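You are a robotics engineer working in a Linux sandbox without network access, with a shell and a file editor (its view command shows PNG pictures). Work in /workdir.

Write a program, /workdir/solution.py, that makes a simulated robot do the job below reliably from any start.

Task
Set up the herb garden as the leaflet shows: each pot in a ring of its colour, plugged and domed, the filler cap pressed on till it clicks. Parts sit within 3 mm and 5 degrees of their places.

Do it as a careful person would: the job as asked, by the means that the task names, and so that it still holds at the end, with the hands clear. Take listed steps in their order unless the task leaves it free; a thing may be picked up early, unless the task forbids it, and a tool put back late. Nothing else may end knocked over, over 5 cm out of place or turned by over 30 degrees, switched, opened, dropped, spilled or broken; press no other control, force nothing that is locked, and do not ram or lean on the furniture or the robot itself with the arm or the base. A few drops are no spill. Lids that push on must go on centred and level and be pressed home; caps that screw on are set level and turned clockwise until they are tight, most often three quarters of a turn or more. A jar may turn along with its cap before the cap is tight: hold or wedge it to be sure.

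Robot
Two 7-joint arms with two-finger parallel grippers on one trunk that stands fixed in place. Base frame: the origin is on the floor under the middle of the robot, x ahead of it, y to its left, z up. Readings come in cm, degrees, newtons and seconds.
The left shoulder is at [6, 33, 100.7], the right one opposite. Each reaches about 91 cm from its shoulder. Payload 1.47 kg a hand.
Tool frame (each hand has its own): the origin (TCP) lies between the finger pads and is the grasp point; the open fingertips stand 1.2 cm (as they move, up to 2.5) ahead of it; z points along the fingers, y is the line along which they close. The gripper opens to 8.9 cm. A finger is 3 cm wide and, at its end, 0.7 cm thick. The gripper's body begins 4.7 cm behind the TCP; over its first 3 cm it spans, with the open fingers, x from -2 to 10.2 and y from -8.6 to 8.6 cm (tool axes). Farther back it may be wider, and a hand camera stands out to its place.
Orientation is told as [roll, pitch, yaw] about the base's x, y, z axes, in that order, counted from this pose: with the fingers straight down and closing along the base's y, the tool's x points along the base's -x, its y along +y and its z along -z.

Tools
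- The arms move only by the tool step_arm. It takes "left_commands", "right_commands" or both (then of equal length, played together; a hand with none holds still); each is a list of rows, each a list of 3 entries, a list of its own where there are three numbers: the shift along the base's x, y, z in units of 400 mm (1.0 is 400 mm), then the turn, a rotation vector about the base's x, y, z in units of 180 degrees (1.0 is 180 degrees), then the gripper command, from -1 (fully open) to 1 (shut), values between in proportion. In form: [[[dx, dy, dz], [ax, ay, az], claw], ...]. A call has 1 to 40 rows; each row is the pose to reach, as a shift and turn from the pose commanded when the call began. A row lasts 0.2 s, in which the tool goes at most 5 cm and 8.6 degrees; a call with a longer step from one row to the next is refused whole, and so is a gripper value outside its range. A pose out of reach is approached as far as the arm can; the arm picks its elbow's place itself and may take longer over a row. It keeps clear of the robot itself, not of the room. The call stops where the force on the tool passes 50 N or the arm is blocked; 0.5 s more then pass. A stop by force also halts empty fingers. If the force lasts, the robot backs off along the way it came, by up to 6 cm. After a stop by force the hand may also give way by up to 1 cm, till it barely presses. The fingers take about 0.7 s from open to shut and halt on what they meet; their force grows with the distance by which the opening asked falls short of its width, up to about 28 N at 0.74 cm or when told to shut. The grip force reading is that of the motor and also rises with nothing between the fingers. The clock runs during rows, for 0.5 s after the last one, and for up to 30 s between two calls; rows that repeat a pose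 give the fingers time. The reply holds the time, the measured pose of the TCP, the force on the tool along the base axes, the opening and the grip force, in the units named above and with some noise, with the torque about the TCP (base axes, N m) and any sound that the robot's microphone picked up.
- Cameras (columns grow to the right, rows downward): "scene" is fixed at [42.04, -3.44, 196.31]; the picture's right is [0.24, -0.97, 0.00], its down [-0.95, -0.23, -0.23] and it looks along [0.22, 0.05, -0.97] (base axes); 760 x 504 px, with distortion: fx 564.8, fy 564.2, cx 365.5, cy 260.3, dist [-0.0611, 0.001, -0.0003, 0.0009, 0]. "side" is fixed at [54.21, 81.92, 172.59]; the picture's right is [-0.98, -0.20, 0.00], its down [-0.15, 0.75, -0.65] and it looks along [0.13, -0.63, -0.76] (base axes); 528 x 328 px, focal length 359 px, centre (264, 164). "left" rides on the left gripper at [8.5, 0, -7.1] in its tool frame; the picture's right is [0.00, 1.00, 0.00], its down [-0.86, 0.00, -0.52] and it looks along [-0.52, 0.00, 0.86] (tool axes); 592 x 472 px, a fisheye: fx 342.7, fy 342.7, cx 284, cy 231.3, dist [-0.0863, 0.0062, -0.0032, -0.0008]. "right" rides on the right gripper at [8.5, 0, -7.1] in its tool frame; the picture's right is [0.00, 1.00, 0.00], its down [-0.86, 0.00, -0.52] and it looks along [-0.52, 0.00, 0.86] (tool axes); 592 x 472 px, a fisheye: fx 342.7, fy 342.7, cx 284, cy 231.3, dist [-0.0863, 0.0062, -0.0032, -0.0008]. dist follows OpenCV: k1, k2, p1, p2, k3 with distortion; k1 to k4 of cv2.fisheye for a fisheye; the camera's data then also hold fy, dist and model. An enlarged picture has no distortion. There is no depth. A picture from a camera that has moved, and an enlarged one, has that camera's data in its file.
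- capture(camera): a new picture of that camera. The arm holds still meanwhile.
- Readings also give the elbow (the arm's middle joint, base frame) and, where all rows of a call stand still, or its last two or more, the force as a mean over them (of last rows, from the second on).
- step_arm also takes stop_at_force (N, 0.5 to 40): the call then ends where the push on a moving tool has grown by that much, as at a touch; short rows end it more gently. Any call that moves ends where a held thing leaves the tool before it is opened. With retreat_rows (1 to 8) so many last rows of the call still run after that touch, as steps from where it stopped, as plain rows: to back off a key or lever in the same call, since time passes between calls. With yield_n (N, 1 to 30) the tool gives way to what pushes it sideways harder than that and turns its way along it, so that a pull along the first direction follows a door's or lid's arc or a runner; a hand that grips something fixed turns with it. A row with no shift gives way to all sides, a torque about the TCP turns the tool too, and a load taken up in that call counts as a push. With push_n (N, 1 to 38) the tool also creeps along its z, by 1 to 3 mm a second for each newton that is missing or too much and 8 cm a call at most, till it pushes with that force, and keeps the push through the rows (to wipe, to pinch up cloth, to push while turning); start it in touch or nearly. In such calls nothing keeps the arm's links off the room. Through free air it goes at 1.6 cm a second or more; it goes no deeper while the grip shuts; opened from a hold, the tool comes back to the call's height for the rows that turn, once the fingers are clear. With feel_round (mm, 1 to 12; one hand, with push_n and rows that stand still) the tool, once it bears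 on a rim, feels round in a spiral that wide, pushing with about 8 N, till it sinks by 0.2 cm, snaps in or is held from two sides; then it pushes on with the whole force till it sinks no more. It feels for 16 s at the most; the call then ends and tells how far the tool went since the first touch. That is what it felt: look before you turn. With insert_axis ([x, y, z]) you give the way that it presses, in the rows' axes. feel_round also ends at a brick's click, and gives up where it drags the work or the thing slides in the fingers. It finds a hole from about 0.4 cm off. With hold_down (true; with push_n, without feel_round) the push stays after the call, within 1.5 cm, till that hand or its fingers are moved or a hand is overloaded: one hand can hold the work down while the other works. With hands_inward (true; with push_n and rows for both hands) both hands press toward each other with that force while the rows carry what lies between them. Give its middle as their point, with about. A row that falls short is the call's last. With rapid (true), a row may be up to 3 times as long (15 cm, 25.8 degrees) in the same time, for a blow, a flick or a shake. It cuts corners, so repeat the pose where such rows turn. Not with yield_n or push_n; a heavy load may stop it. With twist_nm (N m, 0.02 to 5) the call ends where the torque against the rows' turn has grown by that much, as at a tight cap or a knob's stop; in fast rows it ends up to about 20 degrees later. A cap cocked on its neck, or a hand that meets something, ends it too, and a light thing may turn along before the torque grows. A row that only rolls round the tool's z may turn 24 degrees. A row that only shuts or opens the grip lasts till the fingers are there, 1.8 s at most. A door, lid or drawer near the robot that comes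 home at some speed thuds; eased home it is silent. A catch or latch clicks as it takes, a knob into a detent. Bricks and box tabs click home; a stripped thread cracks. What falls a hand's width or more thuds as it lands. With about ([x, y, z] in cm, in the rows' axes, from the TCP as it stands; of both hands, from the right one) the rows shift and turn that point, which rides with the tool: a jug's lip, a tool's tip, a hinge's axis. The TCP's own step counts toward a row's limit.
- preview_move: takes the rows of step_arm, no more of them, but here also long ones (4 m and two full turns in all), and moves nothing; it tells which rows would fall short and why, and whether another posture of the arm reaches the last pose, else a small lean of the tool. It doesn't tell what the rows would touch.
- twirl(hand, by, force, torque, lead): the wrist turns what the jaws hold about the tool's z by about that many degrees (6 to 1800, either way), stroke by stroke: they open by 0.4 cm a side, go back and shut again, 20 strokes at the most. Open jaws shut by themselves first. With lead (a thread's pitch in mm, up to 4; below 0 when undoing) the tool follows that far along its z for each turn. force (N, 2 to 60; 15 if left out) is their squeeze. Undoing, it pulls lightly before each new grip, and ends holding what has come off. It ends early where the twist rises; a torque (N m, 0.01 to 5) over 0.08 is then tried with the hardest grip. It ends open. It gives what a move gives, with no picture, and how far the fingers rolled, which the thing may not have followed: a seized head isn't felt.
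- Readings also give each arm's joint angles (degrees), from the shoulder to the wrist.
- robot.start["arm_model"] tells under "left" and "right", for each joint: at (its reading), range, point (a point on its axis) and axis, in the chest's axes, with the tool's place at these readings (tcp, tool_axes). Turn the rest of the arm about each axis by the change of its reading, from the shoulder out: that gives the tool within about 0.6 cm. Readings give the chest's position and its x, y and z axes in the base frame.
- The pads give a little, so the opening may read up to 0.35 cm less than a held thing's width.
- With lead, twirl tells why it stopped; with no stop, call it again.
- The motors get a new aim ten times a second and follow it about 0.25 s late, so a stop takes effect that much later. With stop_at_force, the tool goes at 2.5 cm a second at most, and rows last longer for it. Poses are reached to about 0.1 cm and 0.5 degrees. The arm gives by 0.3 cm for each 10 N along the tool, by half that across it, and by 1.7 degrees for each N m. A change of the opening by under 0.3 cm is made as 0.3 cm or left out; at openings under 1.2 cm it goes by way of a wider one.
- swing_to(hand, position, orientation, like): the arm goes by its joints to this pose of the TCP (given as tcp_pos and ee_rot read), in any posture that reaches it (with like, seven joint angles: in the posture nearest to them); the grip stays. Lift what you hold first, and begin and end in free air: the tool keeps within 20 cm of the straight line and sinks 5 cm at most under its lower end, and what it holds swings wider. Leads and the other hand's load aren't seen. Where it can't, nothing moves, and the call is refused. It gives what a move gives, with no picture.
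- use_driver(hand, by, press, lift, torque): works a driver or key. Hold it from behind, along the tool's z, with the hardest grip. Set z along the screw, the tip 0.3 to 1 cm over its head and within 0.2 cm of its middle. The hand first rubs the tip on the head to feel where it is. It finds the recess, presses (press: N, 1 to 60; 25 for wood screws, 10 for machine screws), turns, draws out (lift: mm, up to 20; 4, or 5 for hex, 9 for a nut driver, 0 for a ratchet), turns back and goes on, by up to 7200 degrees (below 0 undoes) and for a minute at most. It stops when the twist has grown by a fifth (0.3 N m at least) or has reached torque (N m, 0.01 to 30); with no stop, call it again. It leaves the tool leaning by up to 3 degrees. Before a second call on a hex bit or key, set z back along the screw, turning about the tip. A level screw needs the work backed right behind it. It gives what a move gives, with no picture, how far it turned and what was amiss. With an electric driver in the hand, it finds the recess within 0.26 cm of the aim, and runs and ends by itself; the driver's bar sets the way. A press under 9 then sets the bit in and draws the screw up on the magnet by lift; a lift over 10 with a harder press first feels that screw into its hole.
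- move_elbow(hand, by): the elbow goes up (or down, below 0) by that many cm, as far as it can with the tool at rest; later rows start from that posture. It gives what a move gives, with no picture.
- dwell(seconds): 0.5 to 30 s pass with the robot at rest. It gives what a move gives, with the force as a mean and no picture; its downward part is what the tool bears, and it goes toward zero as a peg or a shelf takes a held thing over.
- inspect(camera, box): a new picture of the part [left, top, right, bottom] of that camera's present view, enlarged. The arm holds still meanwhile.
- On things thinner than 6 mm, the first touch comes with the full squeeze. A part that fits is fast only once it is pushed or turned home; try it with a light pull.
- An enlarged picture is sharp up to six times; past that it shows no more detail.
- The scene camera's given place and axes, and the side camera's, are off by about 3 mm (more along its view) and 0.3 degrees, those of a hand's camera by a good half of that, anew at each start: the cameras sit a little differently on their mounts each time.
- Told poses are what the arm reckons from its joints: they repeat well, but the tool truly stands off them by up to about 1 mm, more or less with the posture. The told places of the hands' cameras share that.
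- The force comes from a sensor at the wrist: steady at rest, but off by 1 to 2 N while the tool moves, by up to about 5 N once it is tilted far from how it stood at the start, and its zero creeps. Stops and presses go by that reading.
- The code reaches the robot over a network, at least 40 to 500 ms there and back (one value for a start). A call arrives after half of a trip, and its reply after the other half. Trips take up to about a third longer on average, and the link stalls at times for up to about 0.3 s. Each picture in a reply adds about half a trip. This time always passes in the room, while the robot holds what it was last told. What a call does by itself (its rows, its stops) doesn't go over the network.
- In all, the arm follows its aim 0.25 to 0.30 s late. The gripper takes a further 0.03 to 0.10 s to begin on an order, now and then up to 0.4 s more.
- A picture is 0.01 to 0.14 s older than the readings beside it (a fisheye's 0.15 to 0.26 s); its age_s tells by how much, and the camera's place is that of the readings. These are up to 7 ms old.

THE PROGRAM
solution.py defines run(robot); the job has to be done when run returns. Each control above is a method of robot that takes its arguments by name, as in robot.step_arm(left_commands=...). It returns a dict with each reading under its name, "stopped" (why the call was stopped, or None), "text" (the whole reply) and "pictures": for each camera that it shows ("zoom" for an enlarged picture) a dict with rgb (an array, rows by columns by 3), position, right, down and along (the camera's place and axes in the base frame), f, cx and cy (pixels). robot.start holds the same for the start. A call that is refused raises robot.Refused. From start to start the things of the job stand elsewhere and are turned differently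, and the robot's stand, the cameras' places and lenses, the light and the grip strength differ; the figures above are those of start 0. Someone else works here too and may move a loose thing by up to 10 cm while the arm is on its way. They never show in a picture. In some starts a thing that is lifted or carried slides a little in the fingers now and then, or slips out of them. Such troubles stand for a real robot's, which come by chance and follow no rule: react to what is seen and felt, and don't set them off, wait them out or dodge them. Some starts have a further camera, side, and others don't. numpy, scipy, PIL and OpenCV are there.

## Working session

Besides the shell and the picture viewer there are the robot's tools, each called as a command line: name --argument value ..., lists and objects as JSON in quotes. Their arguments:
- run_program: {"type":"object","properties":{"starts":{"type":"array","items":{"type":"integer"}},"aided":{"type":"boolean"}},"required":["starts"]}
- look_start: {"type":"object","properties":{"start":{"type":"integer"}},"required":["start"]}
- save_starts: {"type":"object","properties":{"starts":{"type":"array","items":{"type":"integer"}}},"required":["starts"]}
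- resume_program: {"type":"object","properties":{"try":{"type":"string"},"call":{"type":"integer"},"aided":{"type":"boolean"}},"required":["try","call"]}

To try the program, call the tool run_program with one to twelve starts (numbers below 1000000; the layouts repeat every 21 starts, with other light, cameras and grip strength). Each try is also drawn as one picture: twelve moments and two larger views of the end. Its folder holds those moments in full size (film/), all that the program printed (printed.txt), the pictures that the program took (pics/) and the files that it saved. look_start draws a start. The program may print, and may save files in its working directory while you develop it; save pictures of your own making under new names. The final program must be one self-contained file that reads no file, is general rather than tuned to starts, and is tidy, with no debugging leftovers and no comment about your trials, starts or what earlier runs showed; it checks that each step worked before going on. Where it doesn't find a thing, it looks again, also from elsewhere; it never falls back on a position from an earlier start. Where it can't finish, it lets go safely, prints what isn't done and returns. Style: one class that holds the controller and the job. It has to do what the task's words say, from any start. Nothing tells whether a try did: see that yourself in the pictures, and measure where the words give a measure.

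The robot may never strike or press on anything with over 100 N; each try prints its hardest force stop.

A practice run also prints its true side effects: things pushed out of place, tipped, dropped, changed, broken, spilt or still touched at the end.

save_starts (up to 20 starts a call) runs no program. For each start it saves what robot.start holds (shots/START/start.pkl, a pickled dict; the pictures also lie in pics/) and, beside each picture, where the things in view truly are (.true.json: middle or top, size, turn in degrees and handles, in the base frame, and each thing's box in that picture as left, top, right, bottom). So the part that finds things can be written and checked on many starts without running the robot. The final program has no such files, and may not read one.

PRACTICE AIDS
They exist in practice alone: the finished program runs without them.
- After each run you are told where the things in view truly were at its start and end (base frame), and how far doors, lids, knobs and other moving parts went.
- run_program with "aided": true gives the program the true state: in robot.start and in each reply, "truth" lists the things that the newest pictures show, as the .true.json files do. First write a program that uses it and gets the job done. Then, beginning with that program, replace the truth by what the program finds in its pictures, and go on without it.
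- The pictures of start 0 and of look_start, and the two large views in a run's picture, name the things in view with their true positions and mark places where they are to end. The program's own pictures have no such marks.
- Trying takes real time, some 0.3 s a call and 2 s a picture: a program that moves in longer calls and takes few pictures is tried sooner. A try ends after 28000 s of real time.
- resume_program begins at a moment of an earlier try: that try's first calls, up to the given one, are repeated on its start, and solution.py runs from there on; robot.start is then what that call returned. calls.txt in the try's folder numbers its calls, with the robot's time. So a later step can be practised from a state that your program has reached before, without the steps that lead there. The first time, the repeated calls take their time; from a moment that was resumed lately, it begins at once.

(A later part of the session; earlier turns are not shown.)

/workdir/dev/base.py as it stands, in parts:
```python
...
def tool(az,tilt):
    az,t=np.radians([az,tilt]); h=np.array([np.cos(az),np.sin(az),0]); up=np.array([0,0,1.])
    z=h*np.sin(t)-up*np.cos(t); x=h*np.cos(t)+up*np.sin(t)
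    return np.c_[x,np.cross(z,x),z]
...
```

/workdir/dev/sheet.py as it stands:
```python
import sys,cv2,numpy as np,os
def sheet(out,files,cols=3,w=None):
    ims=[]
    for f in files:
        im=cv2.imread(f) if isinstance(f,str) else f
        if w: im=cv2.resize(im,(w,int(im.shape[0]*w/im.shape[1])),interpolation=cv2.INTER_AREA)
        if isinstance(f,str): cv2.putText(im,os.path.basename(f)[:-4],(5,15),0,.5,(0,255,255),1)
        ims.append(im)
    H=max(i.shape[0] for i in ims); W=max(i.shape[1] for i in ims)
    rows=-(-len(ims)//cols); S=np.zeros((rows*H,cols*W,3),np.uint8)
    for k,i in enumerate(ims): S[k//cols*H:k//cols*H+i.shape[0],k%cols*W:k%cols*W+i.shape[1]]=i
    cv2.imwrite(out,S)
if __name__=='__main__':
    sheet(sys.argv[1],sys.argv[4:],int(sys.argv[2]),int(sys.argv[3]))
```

run_program --starts '[7,9,10,15,8,17,18,14]' --aided true

```text
start 7: the program ran to its end; ended at 58 s after 39 calls; force stops 0; side effects: none; picture: runs/007_start7/film.png
truly, at the start (base frame, cm): herb garden tank middle [76.2, 8.0, 78.7], turned -90.0 degrees; pot deck middle [76.8, 39.1, 79.3], turned -86.0 degrees; green net pot middle [56.0, 46.8, 78.5], turned -86.0 degrees; peat plug middle [62.1, 18.5, 78.9], turned -90.0 degrees; grow dome middle [75.6, -10.6, 78.3], turned -62.0 degrees; yellow net pot middle [57.2, 28.9, 78.5], turned -86.0 degrees; peat plug middle [57.3, 14.5, 78.9], turned -90.0 degrees; grow dome middle [63.9, -16.8, 78.7], turned -91.0 degrees; purple net pot middle [63.8, 38.3, 78.5], turned -86.0 degrees; peat plug middle [62.1, 10.5, 78.9], turned -90.0 degrees; grow dome middle [56.3, -22.1, 78.7], turned -91.0 degrees; purple net pot middle [63.2, 47.3, 78.5], turned -86.0 degrees; peat plug middle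 [56.2, 9.2, 78.9], turned 29.0 degrees; grow dome middle [63.4, -30.6, 78.7], turned -26.0 degrees; green net pot middle [64.0, 31.3, 78.5], turned 6.0 degrees; peat plug middle [62.1, 2.5, 78.9], turned -90.0 degrees
truly, at the end (base frame, cm): herb garden tank middle [76.2, 8.0, 78.7], turned -90.0 degrees; pot deck middle [76.8, 39.1, 79.3], turned -86.0 degrees; green net pot middle [56.0, 46.8, 78.5], turned -86.0 degrees; peat plug middle [62.1, 18.5, 78.9], turned -90.0 degrees; grow dome middle [75.6, -10.6, 78.3], turned -62.0 degrees; yellow net pot middle [57.2, 28.9, 78.5], turned -86.0 degrees; peat plug middle [57.3, 14.5, 78.9], turned -90.0 degrees; grow dome middle [63.9, -16.8, 78.7], turned -91.0 degrees; purple net pot middle [63.8, 38.3, 78.5], turned -86.0 degrees; peat plug middle [62.1, 10.5, 78.9], turned -90.0 degrees; grow dome middle [56.3, -22.1, 78.7], turned -91.0 degrees; purple net pot middle [63.2, 47.3, 78.5], turned -86.0 degrees; peat plug middle [56.2, 9.2, 78.9], turned 29.0 degrees; grow dome middle [63.4, -30.6, 78.7], turned -26.0 degrees; green net pot middle [64.0, 31.3, 78.5], turned 6.0 degrees; peat plug middle [62.1, 2.5, 78.9], turned -90.0 degrees
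[73.8 38.8 91. ] 40 [ 0.04 -0.04  0.  ] [-13.4, 26.0, 7.1, 110.6, -19.2, 4.1, 15.4] None
[73.4  9.  93.5] 40 [ 0.07  0.05 -0.07] [4.8, 30.2, 15.0, 100.4, -24.3, 11.2, 17.9] None
[62.3 38.2 88.2] 30 [-0.05 -0.    0.04] [-20.4, 11.4, 14.0, 131.8, -11.2, 7.1, 8.5] None
[55.7 29.  88.2] 30 [-0.   -0.01  0.04] [-18.7, 0.5, 23.2, 146.0, -0.4, 3.4, 0.1] None
[54.6 46.4 88.2] 30 [ 0.04  0.02 -0.06] [-27.5, 1.5, 11.5, 144.8, -3.7, 3.7, 3.0] None
[60.6 18.9 89. ] 30 [-0.02 -0.07  0.03] [-12.9, 11.2, 25.8, 130.9, -18.9, 9.9, 14.7] None
[55.9 15.  89. ] 30 [ 0.02  0.07 -0.04] [-13.5, 5.4, 31.5, 139.0, -13.2, 6.2, 10.3] None
[74.3 -9.8 88. ] 35 [-0.03 -0.07 -0.03] [18.8, 55.8, 21.3, 64.7, -30.1, 28.7, 15.7] None
[ 61.9 -30.7  88.4] 30 [-0.04 -0.04 -0.03] [-15.4, 10.4, 16.3, 132.9, -13.4, 7.3, 10.2] None
[ 57.2 -40.8  88.5] 30 [-0.01 -0.05  0.05] [-24.2, 3.2, 15.0, 141.8, -3.5, 5.1, 2.7] None

start 9: the program ran to its end; ended at 44 s after 39 calls; force stops 0; side effects: none; picture: runs/007_start9/film.png
truly, at the start (base frame, cm): herb garden tank middle [76.2, 13.0, 78.7], turned -90.0 degrees; pot deck middle [78.2, 43.0, 79.3], turned -90.0 degrees; green net pot middle [58.0, 52.0, 78.5], turned -90.0 degrees; peat plug middle [62.1, 23.5, 78.9], turned -90.0 degrees; grow dome middle [64.7, -7.4, 78.7], turned 64.0 degrees; yellow net pot middle [58.0, 34.0, 78.5], turned -90.0 degrees; peat plug middle [57.3, 19.5, 78.9], turned -90.0 degrees; grow dome middle [68.1, -16.3, 78.7], turned 75.0 degrees; purple net pot middle [65.2, 43.0, 78.5], turned -90.0 degrees; peat plug middle [58.1, 14.3, 78.9], turned -79.0 degrees; grow dome middle [60.5, -19.3, 78.7], turned -86.0 degrees; purple net pot middle [65.2, 52.0, 78.5], turned -90.0 degrees; peat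 plug middle [52.6, 13.9, 78.5], turned -4.0 degrees; grow dome middle [68.2, -24.2, 78.7], turned -86.0 degrees; green net pot middle [65.2, 34.0, 78.5], turned -90.0 degrees; peat plug middle [62.1, 7.5, 78.9], turned -90.0 degrees
truly, at the end (base frame, cm): herb garden tank middle [76.2, 13.0, 78.7], turned -90.0 degrees; pot deck middle [78.2, 43.0, 79.3], turned -90.0 degrees; green net pot middle [58.0, 52.0, 78.5], turned -90.0 degrees; peat plug middle [62.1, 23.5, 78.9], turned -90.0 degrees; grow dome middle [64.7, -7.4, 78.7], turned 64.0 degrees; yellow net pot middle [58.0, 34.0, 78.5], turned -90.0 degrees; peat plug middle [57.3, 19.5, 78.9], turned -90.0 degrees; grow dome middle [68.1, -16.3, 78.7], turned 75.0 degrees; purple net pot middle [65.2, 43.0, 78.5], turned -90.0 degrees; peat plug middle [58.1, 14.3, 78.9], turned -79.0 degrees; grow dome middle [60.5, -19.3, 78.7], turned -86.0 degrees; purple net pot middle [65.2, 52.0, 78.5], turned -90.0 degrees; peat plug middle [52.6, 13.9, 78.5], turned -4.0 degrees; grow dome middle [68.2, -24.2, 78.7], turned -86.0 degrees; green net pot middle [65.2, 34.0, 78.5], turned -90.0 degrees; peat plug middle [62.1, 7.5, 78.9], turned -90.0 degrees
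[75.2 42.6 91. ] 40 [ 0.12 -0.03 -0.02] [-15.9, 29.1, 7.1, 106.0, -17.4, 5.3, 13.5] None
[73.3 13.8 93.5] 40 [-0.04 -0.01  0.05] [1.3, 27.2, 14.4, 104.8, -23.8, 9.5, 17.8] None
[63.7 42.8 88.2] 30 [-0.   -0.01 -0.05] [-22.3, 14.7, 11.7, 127.2, -11.6, 8.7, 9.0] None
[56.5 34.  88.2] 30 [-0.02  0.03  0.01] [-20.9, 1.5, 18.9, 144.6, -6.1, 3.8, 5.2] None
[56.6 51.5 88.2] 30 [0.05 0.03 0.07] [-28.9, 6.9, 8.3, 137.5, -3.6, 5.7, 2.5] None
[60.6 23.8 89. ] 30 [ 0.03 -0.08 -0.02] [-14.4, 9.2, 22.5, 133.5, -16.0, 8.4, 12.6] None
[55.8 19.9 89. ] 30 [-0.07  0.1  -0.05] [-16.5, 2.3, 30.5, 142.2, -4.4, 5.8, 2.9] None
[63.5 -6.5 88.4] 35 [ 0.01 -0.05 -0.03] [15.5, 33.4, 19.3, 101.9, -33.4, 12.8, 24.5] None
[ 66.7 -24.4  88.4] 30 [0.06 0.07 0.05] [-9.9, 19.3, 17.0, 120.3, -18.9, 11.7, 14.2] None
[ 57.2 -35.9  88.5] 30 [-0.07 -0.04 -0.01] [-22.5, 2.4, 18.5, 142.9, -4.7, 4.9, 3.7] None

start 10: the program ran to its end; ended at 43 s after 39 calls; force stops 0; side effects: none; picture: runs/007_start10/film.png
truly, at the start (base frame, cm): herb garden tank middle [86.2, 13.0, 78.7], turned -90.0 degrees; pot deck middle [88.2, 43.0, 79.3], turned -90.0 degrees; green net pot middle [68.0, 52.0, 78.5], turned -90.0 degrees; peat plug middle [72.1, 23.5, 78.9], turned -90.0 degrees; grow dome middle [67.4, -7.4, 78.7], turned 112.0 degrees; yellow net pot middle [68.0, 34.0, 78.5], turned -90.0 degrees; peat plug middle [67.3, 19.5, 78.9], turned -90.0 degrees; grow dome middle [74.8, -11.4, 78.7], turned -90.0 degrees; purple net pot middle [75.2, 43.0, 78.5], turned -90.0 degrees; peat plug middle [72.1, 15.5, 78.9], turned -90.0 degrees; grow dome middle [67.4, -16.9, 78.7], turned -90.0 degrees; purple net pot middle [75.2, 52.0, 78.5], turned -90.0 degrees; peat plug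 middle [67.3, 11.5, 78.9], turned -90.0 degrees; grow dome middle [74.9, -22.2, 78.7], turned -90.0 degrees; green net pot middle [75.2, 34.0, 78.5], turned -90.0 degrees; peat plug middle [72.1, 7.5, 78.9], turned -90.0 degrees
truly, at the end (base frame, cm): herb garden tank middle [86.2, 13.0, 78.7], turned -90.0 degrees; pot deck middle [88.2, 43.0, 79.3], turned -90.0 degrees; green net pot middle [68.0, 52.0, 78.5], turned -90.0 degrees; peat plug middle [72.1, 23.5, 78.9], turned -90.0 degrees; grow dome middle [67.4, -7.4, 78.7], turned 112.0 degrees; yellow net pot middle [68.0, 34.0, 78.5], turned -90.0 degrees; peat plug middle [67.3, 19.5, 78.9], turned -90.0 degrees; grow dome middle [74.8, -11.4, 78.7], turned -90.0 degrees; purple net pot middle [75.2, 43.0, 78.5], turned -90.0 degrees; peat plug middle [72.1, 15.5, 78.9], turned -90.0 degrees; grow dome middle [67.4, -16.9, 78.7], turned -90.0 degrees; purple net pot middle [75.2, 52.0, 78.5], turned -90.0 degrees; peat plug middle [67.3, 11.5, 78.9], turned -90.0 degrees; grow dome middle [74.9, -22.2, 78.7], turned -90.0 degrees; green net pot middle [75.2, 34.0, 78.5], turned -90.0 degrees; peat plug middle [72.1, 7.5, 78.9], turned -90.0 degrees
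[85.2 42.6 91. ] 40 [ 0.15 -0.09  0.06] [-14.0, 47.8, 9.4, 74.5, -15.3, 18.3, 9.5] None
[83.3 13.7 93.5] 40 [ 0.01  0.04 -0.04] [3.7, 45.9, 14.0, 74.3, -20.7, 21.4, 12.3] None
[73.7 42.8 88.2] 30 [ 0.01 -0.06  0.  ] [-20.0, 30.7, 12.5, 102.5, -15.2, 18.1, 10.5] None
[66.5 34.  88.2] 30 [-0.06 -0.02 -0.02] [-15.8, 17.8, 13.7, 122.8, -17.3, 10.1, 13.3] None
[66.6 51.6 88.2] 30 [0.01 0.04 0.02] [-27.0, 22.1, 9.6, 115.8, -11.1, 12.8, 8.2] None
[70.6 23.7 89. ] 30 [ 0.07 -0.02  0.01] [-8.5, 25.2, 16.9, 110.3, -19.9, 16.4, 14.3] None
[65.8 19.8 89. ] 30 [-0.1   0.06  0.01] [-7.2, 18.6, 18.7, 120.3, -19.9, 12.8, 15.3] None
[66.1 -6.6 88.4] 35 [ 0.06 -0.05 -0.03] [17.3, 36.9, 17.1, 96.0, -28.8, 14.5, 20.2] None
[ 73.4 -22.4  88.4] 30 [ 0.04 -0.01  0.03] [-6.2, 30.7, 15.9, 102.7, -21.2, 18.4, 15.1] None
[ 67.2 -35.9  88.5] 30 [-0.02 -0.02 -0.02] [-18.4, 18.8, 14.8, 120.6, -15.8, 11.6, 11.7] None

start 15: the program ran to its end; ended at 47 s after 39 calls; force stops 0; side effects: none; picture: runs/007_start15/film.png
truly, at the start (base frame, cm): herb garden tank middle [81.2, 8.0, 78.7], turned -90.0 degrees; pot deck middle [81.7, 38.7, 79.3], turned -88.0 degrees; green net pot middle [61.3, 47.0, 78.5], turned -88.0 degrees; peat plug middle [67.1, 18.5, 78.9], turned -90.0 degrees; grow dome middle [64.7, -12.1, 78.7], turned -92.0 degrees; yellow net pot middle [61.9, 29.0, 78.5], turned -88.0 degrees; peat plug middle [57.5, 14.7, 78.5], turned 116.0 degrees; grow dome middle [71.9, -17.8, 78.7], turned -92.0 degrees; purple net pot middle [69.3, 35.2, 78.5], turned 117.0 degrees; peat plug middle [66.7, 12.8, 78.9], turned 178.0 degrees; grow dome middle [64.3, -22.9, 78.7], turned -92.0 degrees; purple net pot middle [68.5, 47.3, 78.5], turned -88.0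 degrees; peat plug middle [62.3, 6.5, 78.9], turned -90.0 degrees; grow dome middle [71.5, -28.6, 78.7], turned -92.0 degrees; green net pot middle [69.4, 26.9, 78.5], turned 73.0 degrees; peat plug middle [67.1, 2.5, 78.9], turned -90.0 degrees
truly, at the end (base frame, cm): herb garden tank middle [81.2, 8.0, 78.7], turned -90.0 degrees; pot deck middle [81.7, 38.7, 79.3], turned -88.0 degrees; green net pot middle [61.3, 47.0, 78.5], turned -88.0 degrees; peat plug middle [67.1, 18.5, 78.9], turned -90.0 degrees; grow dome middle [64.7, -12.1, 78.7], turned -92.0 degrees; yellow net pot middle [61.9, 29.0, 78.5], turned -88.0 degrees; peat plug middle [57.5, 14.7, 78.5], turned 116.0 degrees; grow dome middle [71.9, -17.8, 78.7], turned -92.0 degrees; purple net pot middle [69.3, 35.2, 78.5], turned 117.0 degrees; peat plug middle [66.7, 12.8, 78.9], turned 178.0 degrees; grow dome middle [64.3, -22.9, 78.7], turned -92.0 degrees; purple net pot middle [68.5, 47.3, 78.5], turned -88.0 degrees; peat plug middle [62.3, 6.5, 78.9], turned -90.0 degrees; grow dome middle [71.5, -28.6, 78.7], turned -92.0 degrees; green net pot middle [69.4, 26.9, 78.5], turned 73.0 degrees; peat plug middle [67.1, 2.5, 78.9], turned -90.0 degrees
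[78.7 38.5 91. ] 40 [ 0.05 -0.09  0.03] [-13.0, 34.1, 8.7, 97.7, -18.9, 8.8, 14.3] None
[78.4  8.9 93.5] 40 [0.02 0.   0.02] [5.4, 38.9, 15.4, 86.1, -23.5, 17.1, 15.4] None
[67.8 35.1 88.2] 30 [-0.05 -0.04  0.  ] [-15.5, 19.8, 12.8, 119.7, -15.1, 11.1, 11.9] None
[60.4 29.1 88.2] 30 [0.03 0.07 0.03] [-14.7, 8.5, 17.0, 135.9, -13.7, 5.8, 10.5] None
[59.8 46.6 88.2] 30 [-0.05 -0.03  0.  ] [-25.4, 9.7, 10.3, 133.8, -7.4, 7.0, 5.6] None
[65.6 18.8 89. ] 30 [ 0.06 -0.03 -0.02] [-6.5, 18.9, 19.0, 120.0, -20.7, 12.9, 15.9] None
[56.1 15.2 88.6] 30 [-0.02  0.1  -0.03] [-9.4, 6.0, 27.1, 138.7, -13.6, 6.2, 10.6] None
[ 63.5 -11.2  88.4] 35 [ 0.03 -0.13  0.02] [18.4, 38.7, 21.2, 93.8, -33.5, 16.6, 22.8] None
[ 70.  -28.7  88.4] 30 [-0.06 -0.05 -0.07] [-9.9, 23.5, 13.3, 113.9, -18.1, 13.5, 13.7] None
[ 62.2 -40.8  88.5] 30 [ 0.04 -0.02  0.02] [-23.2, 11.5, 14.3, 130.9, -9.6, 8.3, 6.9] None

start 8: the program ran to its end; ended at 47 s after 39 calls; force stops 0; side effects: none; picture: runs/007_start8/film.png
truly, at the start (base frame, cm): herb garden tank middle [83.1, 8.1, 78.7], turned -89.0 degrees; pot deck middle [83.2, 38.0, 79.3], turned -90.0 degrees; green net pot middle [61.6, 46.7, 78.5], turned 146.0 degrees; peat plug middle [67.1, 17.0, 78.9], turned -90.0 degrees; grow dome middle [63.1, -14.4, 78.7], turned 163.0 degrees; yellow net pot middle [63.0, 29.0, 78.5], turned -90.0 degrees; peat plug middle [62.3, 13.1, 78.9], turned -90.0 degrees; grow dome middle [71.0, -18.2, 78.7], turned -86.0 degrees; purple net pot middle [70.2, 38.0, 78.5], turned -90.0 degrees; peat plug middle [67.5, 7.2, 78.9], turned -25.0 degrees; grow dome middle [64.2, -22.8, 78.7], turned 171.0 degrees; purple net pot middle [70.2, 47.0, 78.5], turned -90.0 degrees; peat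 plug middle [62.2, 5.1, 78.9], turned -90.0 degrees; grow dome middle [71.8, -29.0, 78.7], turned -86.0 degrees; green net pot middle [70.2, 29.0, 78.5], turned -90.0 degrees; peat plug middle [67.0, 1.0, 78.9], turned -90.0 degrees
truly, at the end (base frame, cm): herb garden tank middle [83.1, 8.1, 78.7], turned -89.0 degrees; pot deck middle [83.2, 38.0, 79.3], turned -90.0 degrees; green net pot middle [61.6, 46.7, 78.5], turned 146.0 degrees; peat plug middle [67.1, 17.0, 78.9], turned -90.0 degrees; grow dome middle [63.1, -14.4, 78.7], turned 163.0 degrees; yellow net pot middle [63.0, 29.0, 78.5], turned -90.0 degrees; peat plug middle [62.3, 13.1, 78.9], turned -90.0 degrees; grow dome middle [71.0, -18.2, 78.7], turned -86.0 degrees; purple net pot middle [70.2, 38.0, 78.5], turned -90.0 degrees; peat plug middle [67.5, 7.2, 78.9], turned -25.0 degrees; grow dome middle [64.2, -22.8, 78.7], turned 171.0 degrees; purple net pot middle [70.2, 47.0, 78.5], turned -90.0 degrees; peat plug middle [62.2, 5.1, 78.9], turned -90.0 degrees; grow dome middle [71.8, -29.0, 78.7], turned -86.0 degrees; green net pot middle [70.2, 29.0, 78.5], turned -90.0 degrees; peat plug middle [67.0, 1.0, 78.9], turned -90.0 degrees
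[80.2 37.8 91. ] 40 [ 0.01 -0.07  0.07] [-12.5, 36.7, 9.2, 93.5, -18.6, 10.5, 13.8] None
[80.2  9.  93.5] 40 [ 0.04 -0.02  0.  ] [6.0, 42.6, 15.2, 80.0, -23.3, 19.5, 15.1] None
[68.7 37.9 88.2] 30 [-0.05 -0.05 -0.09] [-20.0, 21.9, 14.9, 117.0, -17.2, 12.4, 12.5] None
[61.5 29.1 88.2] 30 [ 0.04  0.01 -0.01] [-17.2, 10.5, 19.4, 133.3, -16.5, 6.9, 12.9] None
[60.1 46.3 88.2] 30 [-0.02  0.02  0.01] [-28.5, 10.2, 13.4, 133.4, -9.9, 6.8, 7.2] None
[65.6 17.4 89. ] 30 [ 0.03 -0.06  0.02] [-6.1, 19.6, 20.1, 118.9, -22.4, 13.5, 17.2] None
[60.9 13.6 89. ] 30 [0.01 0.07 0.02] [-5.6, 14.1, 23.4, 127.1, -21.3, 10.6, 16.3] None
[ 61.9 -13.4  88.4] 35 [0.02 0.02 0.  ] [21.4, 38.6, 20.2, 93.6, -31.5, 16.5, 21.2] None
[ 70.3 -29.1  88.4] 30 [0.04 0.11 0.  ] [-10.0, 24.0, 13.3, 112.7, -17.1, 14.6, 12.5] None
[ 64.1 -40.7  88.5] 30 [-0.04 -0.05 -0.05] [-20.4, 14.3, 11.8, 127.2, -11.8, 8.7, 8.9] None

start 17: the program ran to its end; ended at 51 s after 39 calls; force stops 0; side effects: none; picture: runs/007_start17/film.png
truly, at the start (base frame, cm): herb garden tank middle [76.2, 13.0, 78.7], turned -90.0 degrees; pot deck middle [78.2, 43.0, 79.3], turned -90.0 degrees; green net pot middle [58.0, 52.0, 78.5], turned -90.0 degrees; peat plug middle [62.1, 23.5, 78.9], turned -90.0 degrees; grow dome middle [57.7, -5.5, 78.7], turned -90.0 degrees; yellow net pot middle [58.0, 34.0, 78.5], turned -90.0 degrees; peat plug middle [52.6, 20.3, 78.5], turned 52.0 degrees; grow dome middle [65.1, -10.9, 78.7], turned -90.0 degrees; purple net pot middle [65.2, 43.0, 78.5], turned -90.0 degrees; peat plug middle [62.1, 15.5, 78.9], turned -90.0 degrees; grow dome middle [57.7, -16.3, 78.7], turned -90.0 degrees; purple net pot middle [65.2, 52.0, 78.5], turned -90.0 degrees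; peat plug middle [57.3, 11.5, 78.9], turned -90.0 degrees; grow dome middle [64.7, -19.4, 78.7], turned 5.0 degrees; green net pot middle [65.2, 34.0, 78.5], turned -90.0 degrees; peat plug middle [62.1, 7.5, 78.9], turned -90.0 degrees
truly, at the end (base frame, cm): herb garden tank middle [76.2, 13.0, 78.7], turned -90.0 degrees; pot deck middle [78.2, 43.0, 79.3], turned -90.0 degrees; green net pot middle [58.0, 52.0, 78.5], turned -90.0 degrees; peat plug middle [62.1, 23.5, 78.9], turned -90.0 degrees; grow dome middle [57.7, -5.5, 78.7], turned -90.0 degrees; yellow net pot middle [58.0, 34.0, 78.5], turned -90.0 degrees; peat plug middle [52.6, 20.3, 78.5], turned 52.0 degrees; grow dome middle [65.1, -10.9, 78.7], turned -90.0 degrees; purple net pot middle [65.2, 43.0, 78.5], turned -90.0 degrees; peat plug middle [62.1, 15.5, 78.9], turned -90.0 degrees; grow dome middle [57.7, -16.3, 78.7], turned -90.0 degrees; purple net pot middle [65.2, 52.0, 78.5], turned -90.0 degrees; peat plug middle [57.3, 11.5, 78.9], turned -90.0 degrees; grow dome middle [64.7, -19.4, 78.7], turned 5.0 degrees; green net pot middle [65.2, 34.0, 78.5], turned -90.0 degrees; peat plug middle [62.1, 7.5, 78.9], turned -90.0 degrees
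[75.2 42.6 91. ] 40 [ 0.05 -0.1  -0.03] [-16.2, 29.0, 7.6, 106.2, -16.7, 5.2, 12.9] None
[73.3 13.8 93.5] 40 [-0.    0.05  0.  ] [1.4, 27.2, 14.2, 104.8, -23.8, 9.5, 17.8] None
[63.7 42.8 88.2] 30 [ 0.02 -0.   -0.03] [-22.0, 14.6, 11.4, 127.1, -11.9, 8.8, 9.2] None
[56.5 34.  88.2] 30 [-0.02  0.04  0.02] [-21.7, 1.6, 20.0, 144.6, -3.6, 3.8, 3.0] None
[56.6 51.5 88.2] 30 [ 0.02 -0.06  0.  ] [-28.8, 7.1, 8.0, 137.4, -6.1, 5.6, 4.4] None
[60.6 23.8 89. ] 30 [0.02 0.08 0.04] [-10.5, 8.8, 18.8, 133.9, -11.5, 7.7, 9.1] None
[51.2 20.7 88.6] 30 [-0.05 -0.02 -0.04] [-7.5, -5.9, 25.2, 151.4, 13.4, 4.3, -10.2] None
[56.5 -4.6 88.4] 35 [ 0.   -0.06  0.01] [10.8, 23.3, 23.1, 117.9, -42.9, 7.4, 33.8] None
[ 63.2 -19.7  88.4] 30 [-0.09 -0.02  0.04] [-6.8, 15.0, 18.4, 126.6, -16.9, 9.4, 12.4] None
[ 57.2 -35.9  88.5] 30 [-0.04 -0.05  0.04] [-20.3, 2.3, 16.5, 142.8, -2.7, 5.0, 2.0] None

start 18: the program ran to its end; ended at 46 s after 39 calls; force stops 0; side effects: none; picture: runs/007_start18/film.png
truly, at the start (base frame, cm): herb garden tank middle [76.2, 13.0, 78.7], turned -90.0 degrees; pot deck middle [78.2, 43.0, 79.3], turned -90.0 degrees; green net pot middle [58.0, 52.0, 78.5], turned -90.0 degrees; peat plug middle [62.1, 23.5, 78.9], turned -90.0 degrees; grow dome middle [59.9, -6.1, 78.7], turned -89.0 degrees; yellow net pot middle [58.0, 34.0, 78.5], turned -90.0 degrees; peat plug middle [57.3, 19.5, 78.9], turned -90.0 degrees; grow dome middle [67.4, -11.3, 78.7], turned -89.0 degrees; purple net pot middle [65.2, 43.0, 78.5], turned -90.0 degrees; peat plug middle [62.1, 15.5, 78.9], turned -90.0 degrees; grow dome middle [60.1, -13.6, 78.7], turned -26.0 degrees; purple net pot middle [65.2, 52.0, 78.5], turned -90.0 degrees; peat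 plug middle [52.7, 9.9, 78.5], turned 40.0 degrees; grow dome middle [67.7, -22.1, 78.7], turned -89.0 degrees; green net pot middle [65.2, 34.0, 78.5], turned -90.0 degrees; peat plug middle [62.1, 7.5, 78.9], turned -90.0 degrees
truly, at the end (base frame, cm): herb garden tank middle [76.2, 13.0, 78.7], turned -90.0 degrees; pot deck middle [78.2, 43.0, 79.3], turned -90.0 degrees; green net pot middle [58.0, 52.0, 78.5], turned -90.0 degrees; peat plug middle [62.1, 23.5, 78.9], turned -90.0 degrees; grow dome middle [59.9, -6.1, 78.7], turned -89.0 degrees; yellow net pot middle [58.0, 34.0, 78.5], turned -90.0 degrees; peat plug middle [57.3, 19.5, 78.9], turned -90.0 degrees; grow dome middle [67.4, -11.3, 78.7], turned -89.0 degrees; purple net pot middle [65.2, 43.0, 78.5], turned -90.0 degrees; peat plug middle [62.1, 15.5, 78.9], turned -90.0 degrees; grow dome middle [60.1, -13.6, 78.7], turned -26.0 degrees; purple net pot middle [65.2, 52.0, 78.5], turned -90.0 degrees; peat plug middle [52.7, 9.9, 78.5], turned 40.0 degrees; grow dome middle [67.7, -22.1, 78.7], turned -89.0 degrees; green net pot middle [65.2, 34.0, 78.5], turned -90.0 degrees; peat plug middle [62.1, 7.5, 78.9], turned -90.0 degrees
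[75.2 42.6 91. ] 40 [-0.08  0.07 -0.07] [-16.0, 28.8, 7.1, 106.7, -16.6, 4.7, 13.0] None
[73.3 13.8 93.5] 40 [-0.03 -0.    0.03] [2.4, 27.1, 13.2, 104.8, -22.9, 9.5, 17.5] None
[63.7 42.8 88.2] 30 [0.01 0.09 0.  ] [-21.8, 14.6, 11.2, 127.3, -11.0, 8.5, 8.1] None
[56.5 34.  88.2] 30 [-0.01 -0.03 -0.02] [-21.6, 1.6, 20.3, 144.5, -0.6, 4.0, 0.2] None
[56.6 51.5 88.2] 30 [-0.02  0.05  0.  ] [-28.8, 7.0, 8.0, 137.5, -5.7, 5.5, 4.4] None
[60.6 23.8 89. ] 30 [ 0.04 -0.12  0.  ] [-13.6, 9.1, 21.6, 133.5, -17.5, 8.3, 14.1] None
[55.8 19.9 89. ] 30 [-0.03  0.11 -0.01] [-16.1, 2.3, 30.0, 142.2, -5.2, 5.7, 3.9] None
[58.7 -5.2 88.4] 35 [ 0.04 -0.04  0.06] [14.7, 25.9, 19.6, 113.6, -34.2, 8.4, 26.1] None
[ 66.2 -22.4  88.4] 30 [ 0.02  0.03 -0.01] [-9.2, 19.3, 18.3, 120.4, -20.2, 12.1, 15.3] None
[ 57.2 -35.9  88.5] 30 [0.08 0.05 0.03] [-23.8, 2.6, 20.0, 142.8, -4.1, 4.6, 3.0] None

start 14: the program ran to its end; ended at 52 s after 39 calls; force stops 0; side effects: none; picture: runs/007_start14/film.png
truly, at the start (base frame, cm): herb garden tank middle [76.2, 18.0, 78.7], turned -90.0 degrees; pot deck middle [78.2, 48.0, 79.3], turned -90.0 degrees; green net pot middle [58.0, 57.0, 78.5], turned -90.0 degrees; peat plug middle [62.1, 28.5, 78.9], turned -90.0 degrees; grow dome middle [61.1, -2.9, 78.7], turned -7.0 degrees; yellow net pot middle [58.0, 39.0, 78.5], turned -90.0 degrees; peat plug middle [57.3, 24.5, 78.9], turned -90.0 degrees; grow dome middle [67.9, -7.5, 78.7], turned -94.0 degrees; purple net pot middle [65.2, 48.0, 78.5], turned -90.0 degrees; peat plug middle [62.1, 20.5, 78.9], turned -90.0 degrees; grow dome middle [59.7, -10.2, 78.7], turned -68.0 degrees; purple net pot middle [65.2, 57.0, 78.5], turned -90.0 degrees; peat plug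 middle [57.3, 16.5, 78.9], turned -90.0 degrees; grow dome middle [67.1, -18.3, 78.7], turned -94.0 degrees; green net pot middle [65.6, 37.1, 78.5], turned -177.0 degrees; peat plug middle [62.1, 12.5, 78.9], turned -90.0 degrees
truly, at the end (base frame, cm): herb garden tank middle [76.2, 18.0, 78.7], turned -90.0 degrees; pot deck middle [78.2, 48.0, 79.3], turned -90.0 degrees; green net pot middle [58.0, 57.0, 78.5], turned -90.0 degrees; peat plug middle [62.1, 28.5, 78.9], turned -90.0 degrees; grow dome middle [61.1, -2.9, 78.7], turned -7.0 degrees; yellow net pot middle [58.0, 39.0, 78.5], turned -90.0 degrees; peat plug middle [57.3, 24.5, 78.9], turned -90.0 degrees; grow dome middle [67.9, -7.5, 78.7], turned -94.0 degrees; purple net pot middle [65.2, 48.0, 78.5], turned -90.0 degrees; peat plug middle [62.1, 20.5, 78.9], turned -90.0 degrees; grow dome middle [59.7, -10.2, 78.7], turned -68.0 degrees; purple net pot middle [65.2, 57.0, 78.5], turned -90.0 degrees; peat plug middle [57.3, 16.5, 78.9], turned -90.0 degrees; grow dome middle [67.1, -18.3, 78.7], turned -94.0 degrees; green net pot middle [65.6, 37.1, 78.5], turned -177.0 degrees; peat plug middle [62.1, 12.5, 78.9], turned -90.0 degrees
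[75.3 47.4 91. ] 40 [ 0.03  0.   -0.03] [-18.2, 30.2, 5.8, 104.2, -13.9, 5.7, 10.7] None
[73.3 18.6 93.5] 40 [0.   0.02 0.05] [-1.0, 24.9, 12.4, 108.3, -20.7, 7.7, 15.9] None
[63.7 47.6 88.2] 30 [ 0.02 -0.12  0.02] [-23.4, 16.0, 8.6, 124.7, -9.6, 9.8, 7.5] None
[56.5 38.8 88.2] 30 [0.05 0.   0.  ] [-22.8, 2.3, 15.7, 143.7, -2.9, 4.1, 2.0] None
[56.6 56.4 88.2] 30 [-0.03  0.02  0.03] [-30.5, 10.0, 5.2, 133.5, -3.8, 6.6, 2.8] None
[60.6 28.6 89. ] 30 [ 0.04 -0.04 -0.04] [-11.4, 7.7, 14.8, 135.2, -11.7, 7.4, 9.9] None
[55.8 24.7 89. ] 30 [ 0.01  0.06 -0.03] [-12.4, 0.3, 21.8, 144.2, 0.5, 5.6, -0.5] None
[59.8 -2.1 88.4] 35 [ 0.01 -0.05  0.09] [12.2, 24.3, 18.8, 115.8, -34.3, 7.1, 26.5] None
[ 65.6 -18.7  88.4] 30 [-0.02 -0.01 -0.01] [-5.6, 19.4, 18.1, 120.3, -20.3, 11.7, 15.1] None
[ 57.2 -31.1  88.5] 30 [0.08 0.05 0.04] [-19.5, 2.5, 21.0, 142.7, -5.2, 5.0, 4.1] None
```

```bash
cd /workdir; ls runs; cat runs/*_start9/printed.txt
```

```text
002_start2
004_start10
005_start2
006_start2
007_start10
007_start14
007_start15
007_start17
007_start18
007_start7
007_start8
007_start9
[75.2 42.6 91. ] 40 [ 0.12 -0.03 -0.02] [-15.9, 29.1, 7.1, 106.0, -17.4, 5.3, 13.5] None
[73.3 13.8 93.5] 40 [-0.04 -0.01  0.05] [1.3, 27.2, 14.4, 104.8, -23.8, 9.5, 17.8] None
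[63.7 42.8 88.2] 30 [-0.   -0.01 -0.05] [-22.3, 14.7, 11.7, 127.2, -11.6, 8.7, 9.0] None
[56.5 34.  88.2] 30 [-0.02  0.03  0.01] [-20.9, 1.5, 18.9, 144.6, -6.1, 3.8, 5.2] None
[56.6 51.5 88.2] 30 [0.05 0.03 0.07] [-28.9, 6.9, 8.3, 137.5, -3.6, 5.7, 2.5] None
[60.6 23.8 89. ] 30 [ 0.03 -0.08 -0.02] [-14.4, 9.2, 22.5, 133.5, -16.0, 8.4, 12.6] None
[55.8 19.9 89. ] 30 [-0.07  0.1  -0.05] [-16.5, 2.3, 30.5, 142.2, -4.4, 5.8, 2.9] None
[63.5 -6.5 88.4] 35 [ 0.01 -0.05 -0.03] [15.5, 33.4, 19.3, 101.9, -33.4, 12.8, 24.5] None
[ 66.7 -24.4  88.4] 30 [0.06 0.07 0.05] [-9.9, 19.3, 17.0, 120.3, -18.9, 11.7, 14.2] None
[ 57.2 -35.9  88.5] 30 [-0.07 -0.04 -0.01] [-22.5, 2.4, 18.5, 142.9, -4.7, 4.9, 3.7] None
```

```bash
cd /workdir
cat > dev/data.py <<'EOF'
import pickle,glob,sys
sys.path.insert(0,'/workdir/dev')
def logs():
    for f in sorted(glob.glob('/workdir/runs/007_start*/log.pkl'),key=lambda f:int(f.split('start')[1].split('/')[0])):
        d=pickle.load(open(f,'rb')); yield int(f.split('start')[1].split('/')[0]),d['log'],d['truth']
EOF
python3 -c "
import sys; sys.path.insert(0,'dev')
from data import *; from sheet import sheet
ims=[]
for s,log,T in logs():
    if s in (7,10,17,14): ims+=[e['pic']['rgb'][...,::-1] for e in log if e['tag']=='fingers']
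sheet('v/a.png',ims,4,400)
"
```

```text
(no output)
```

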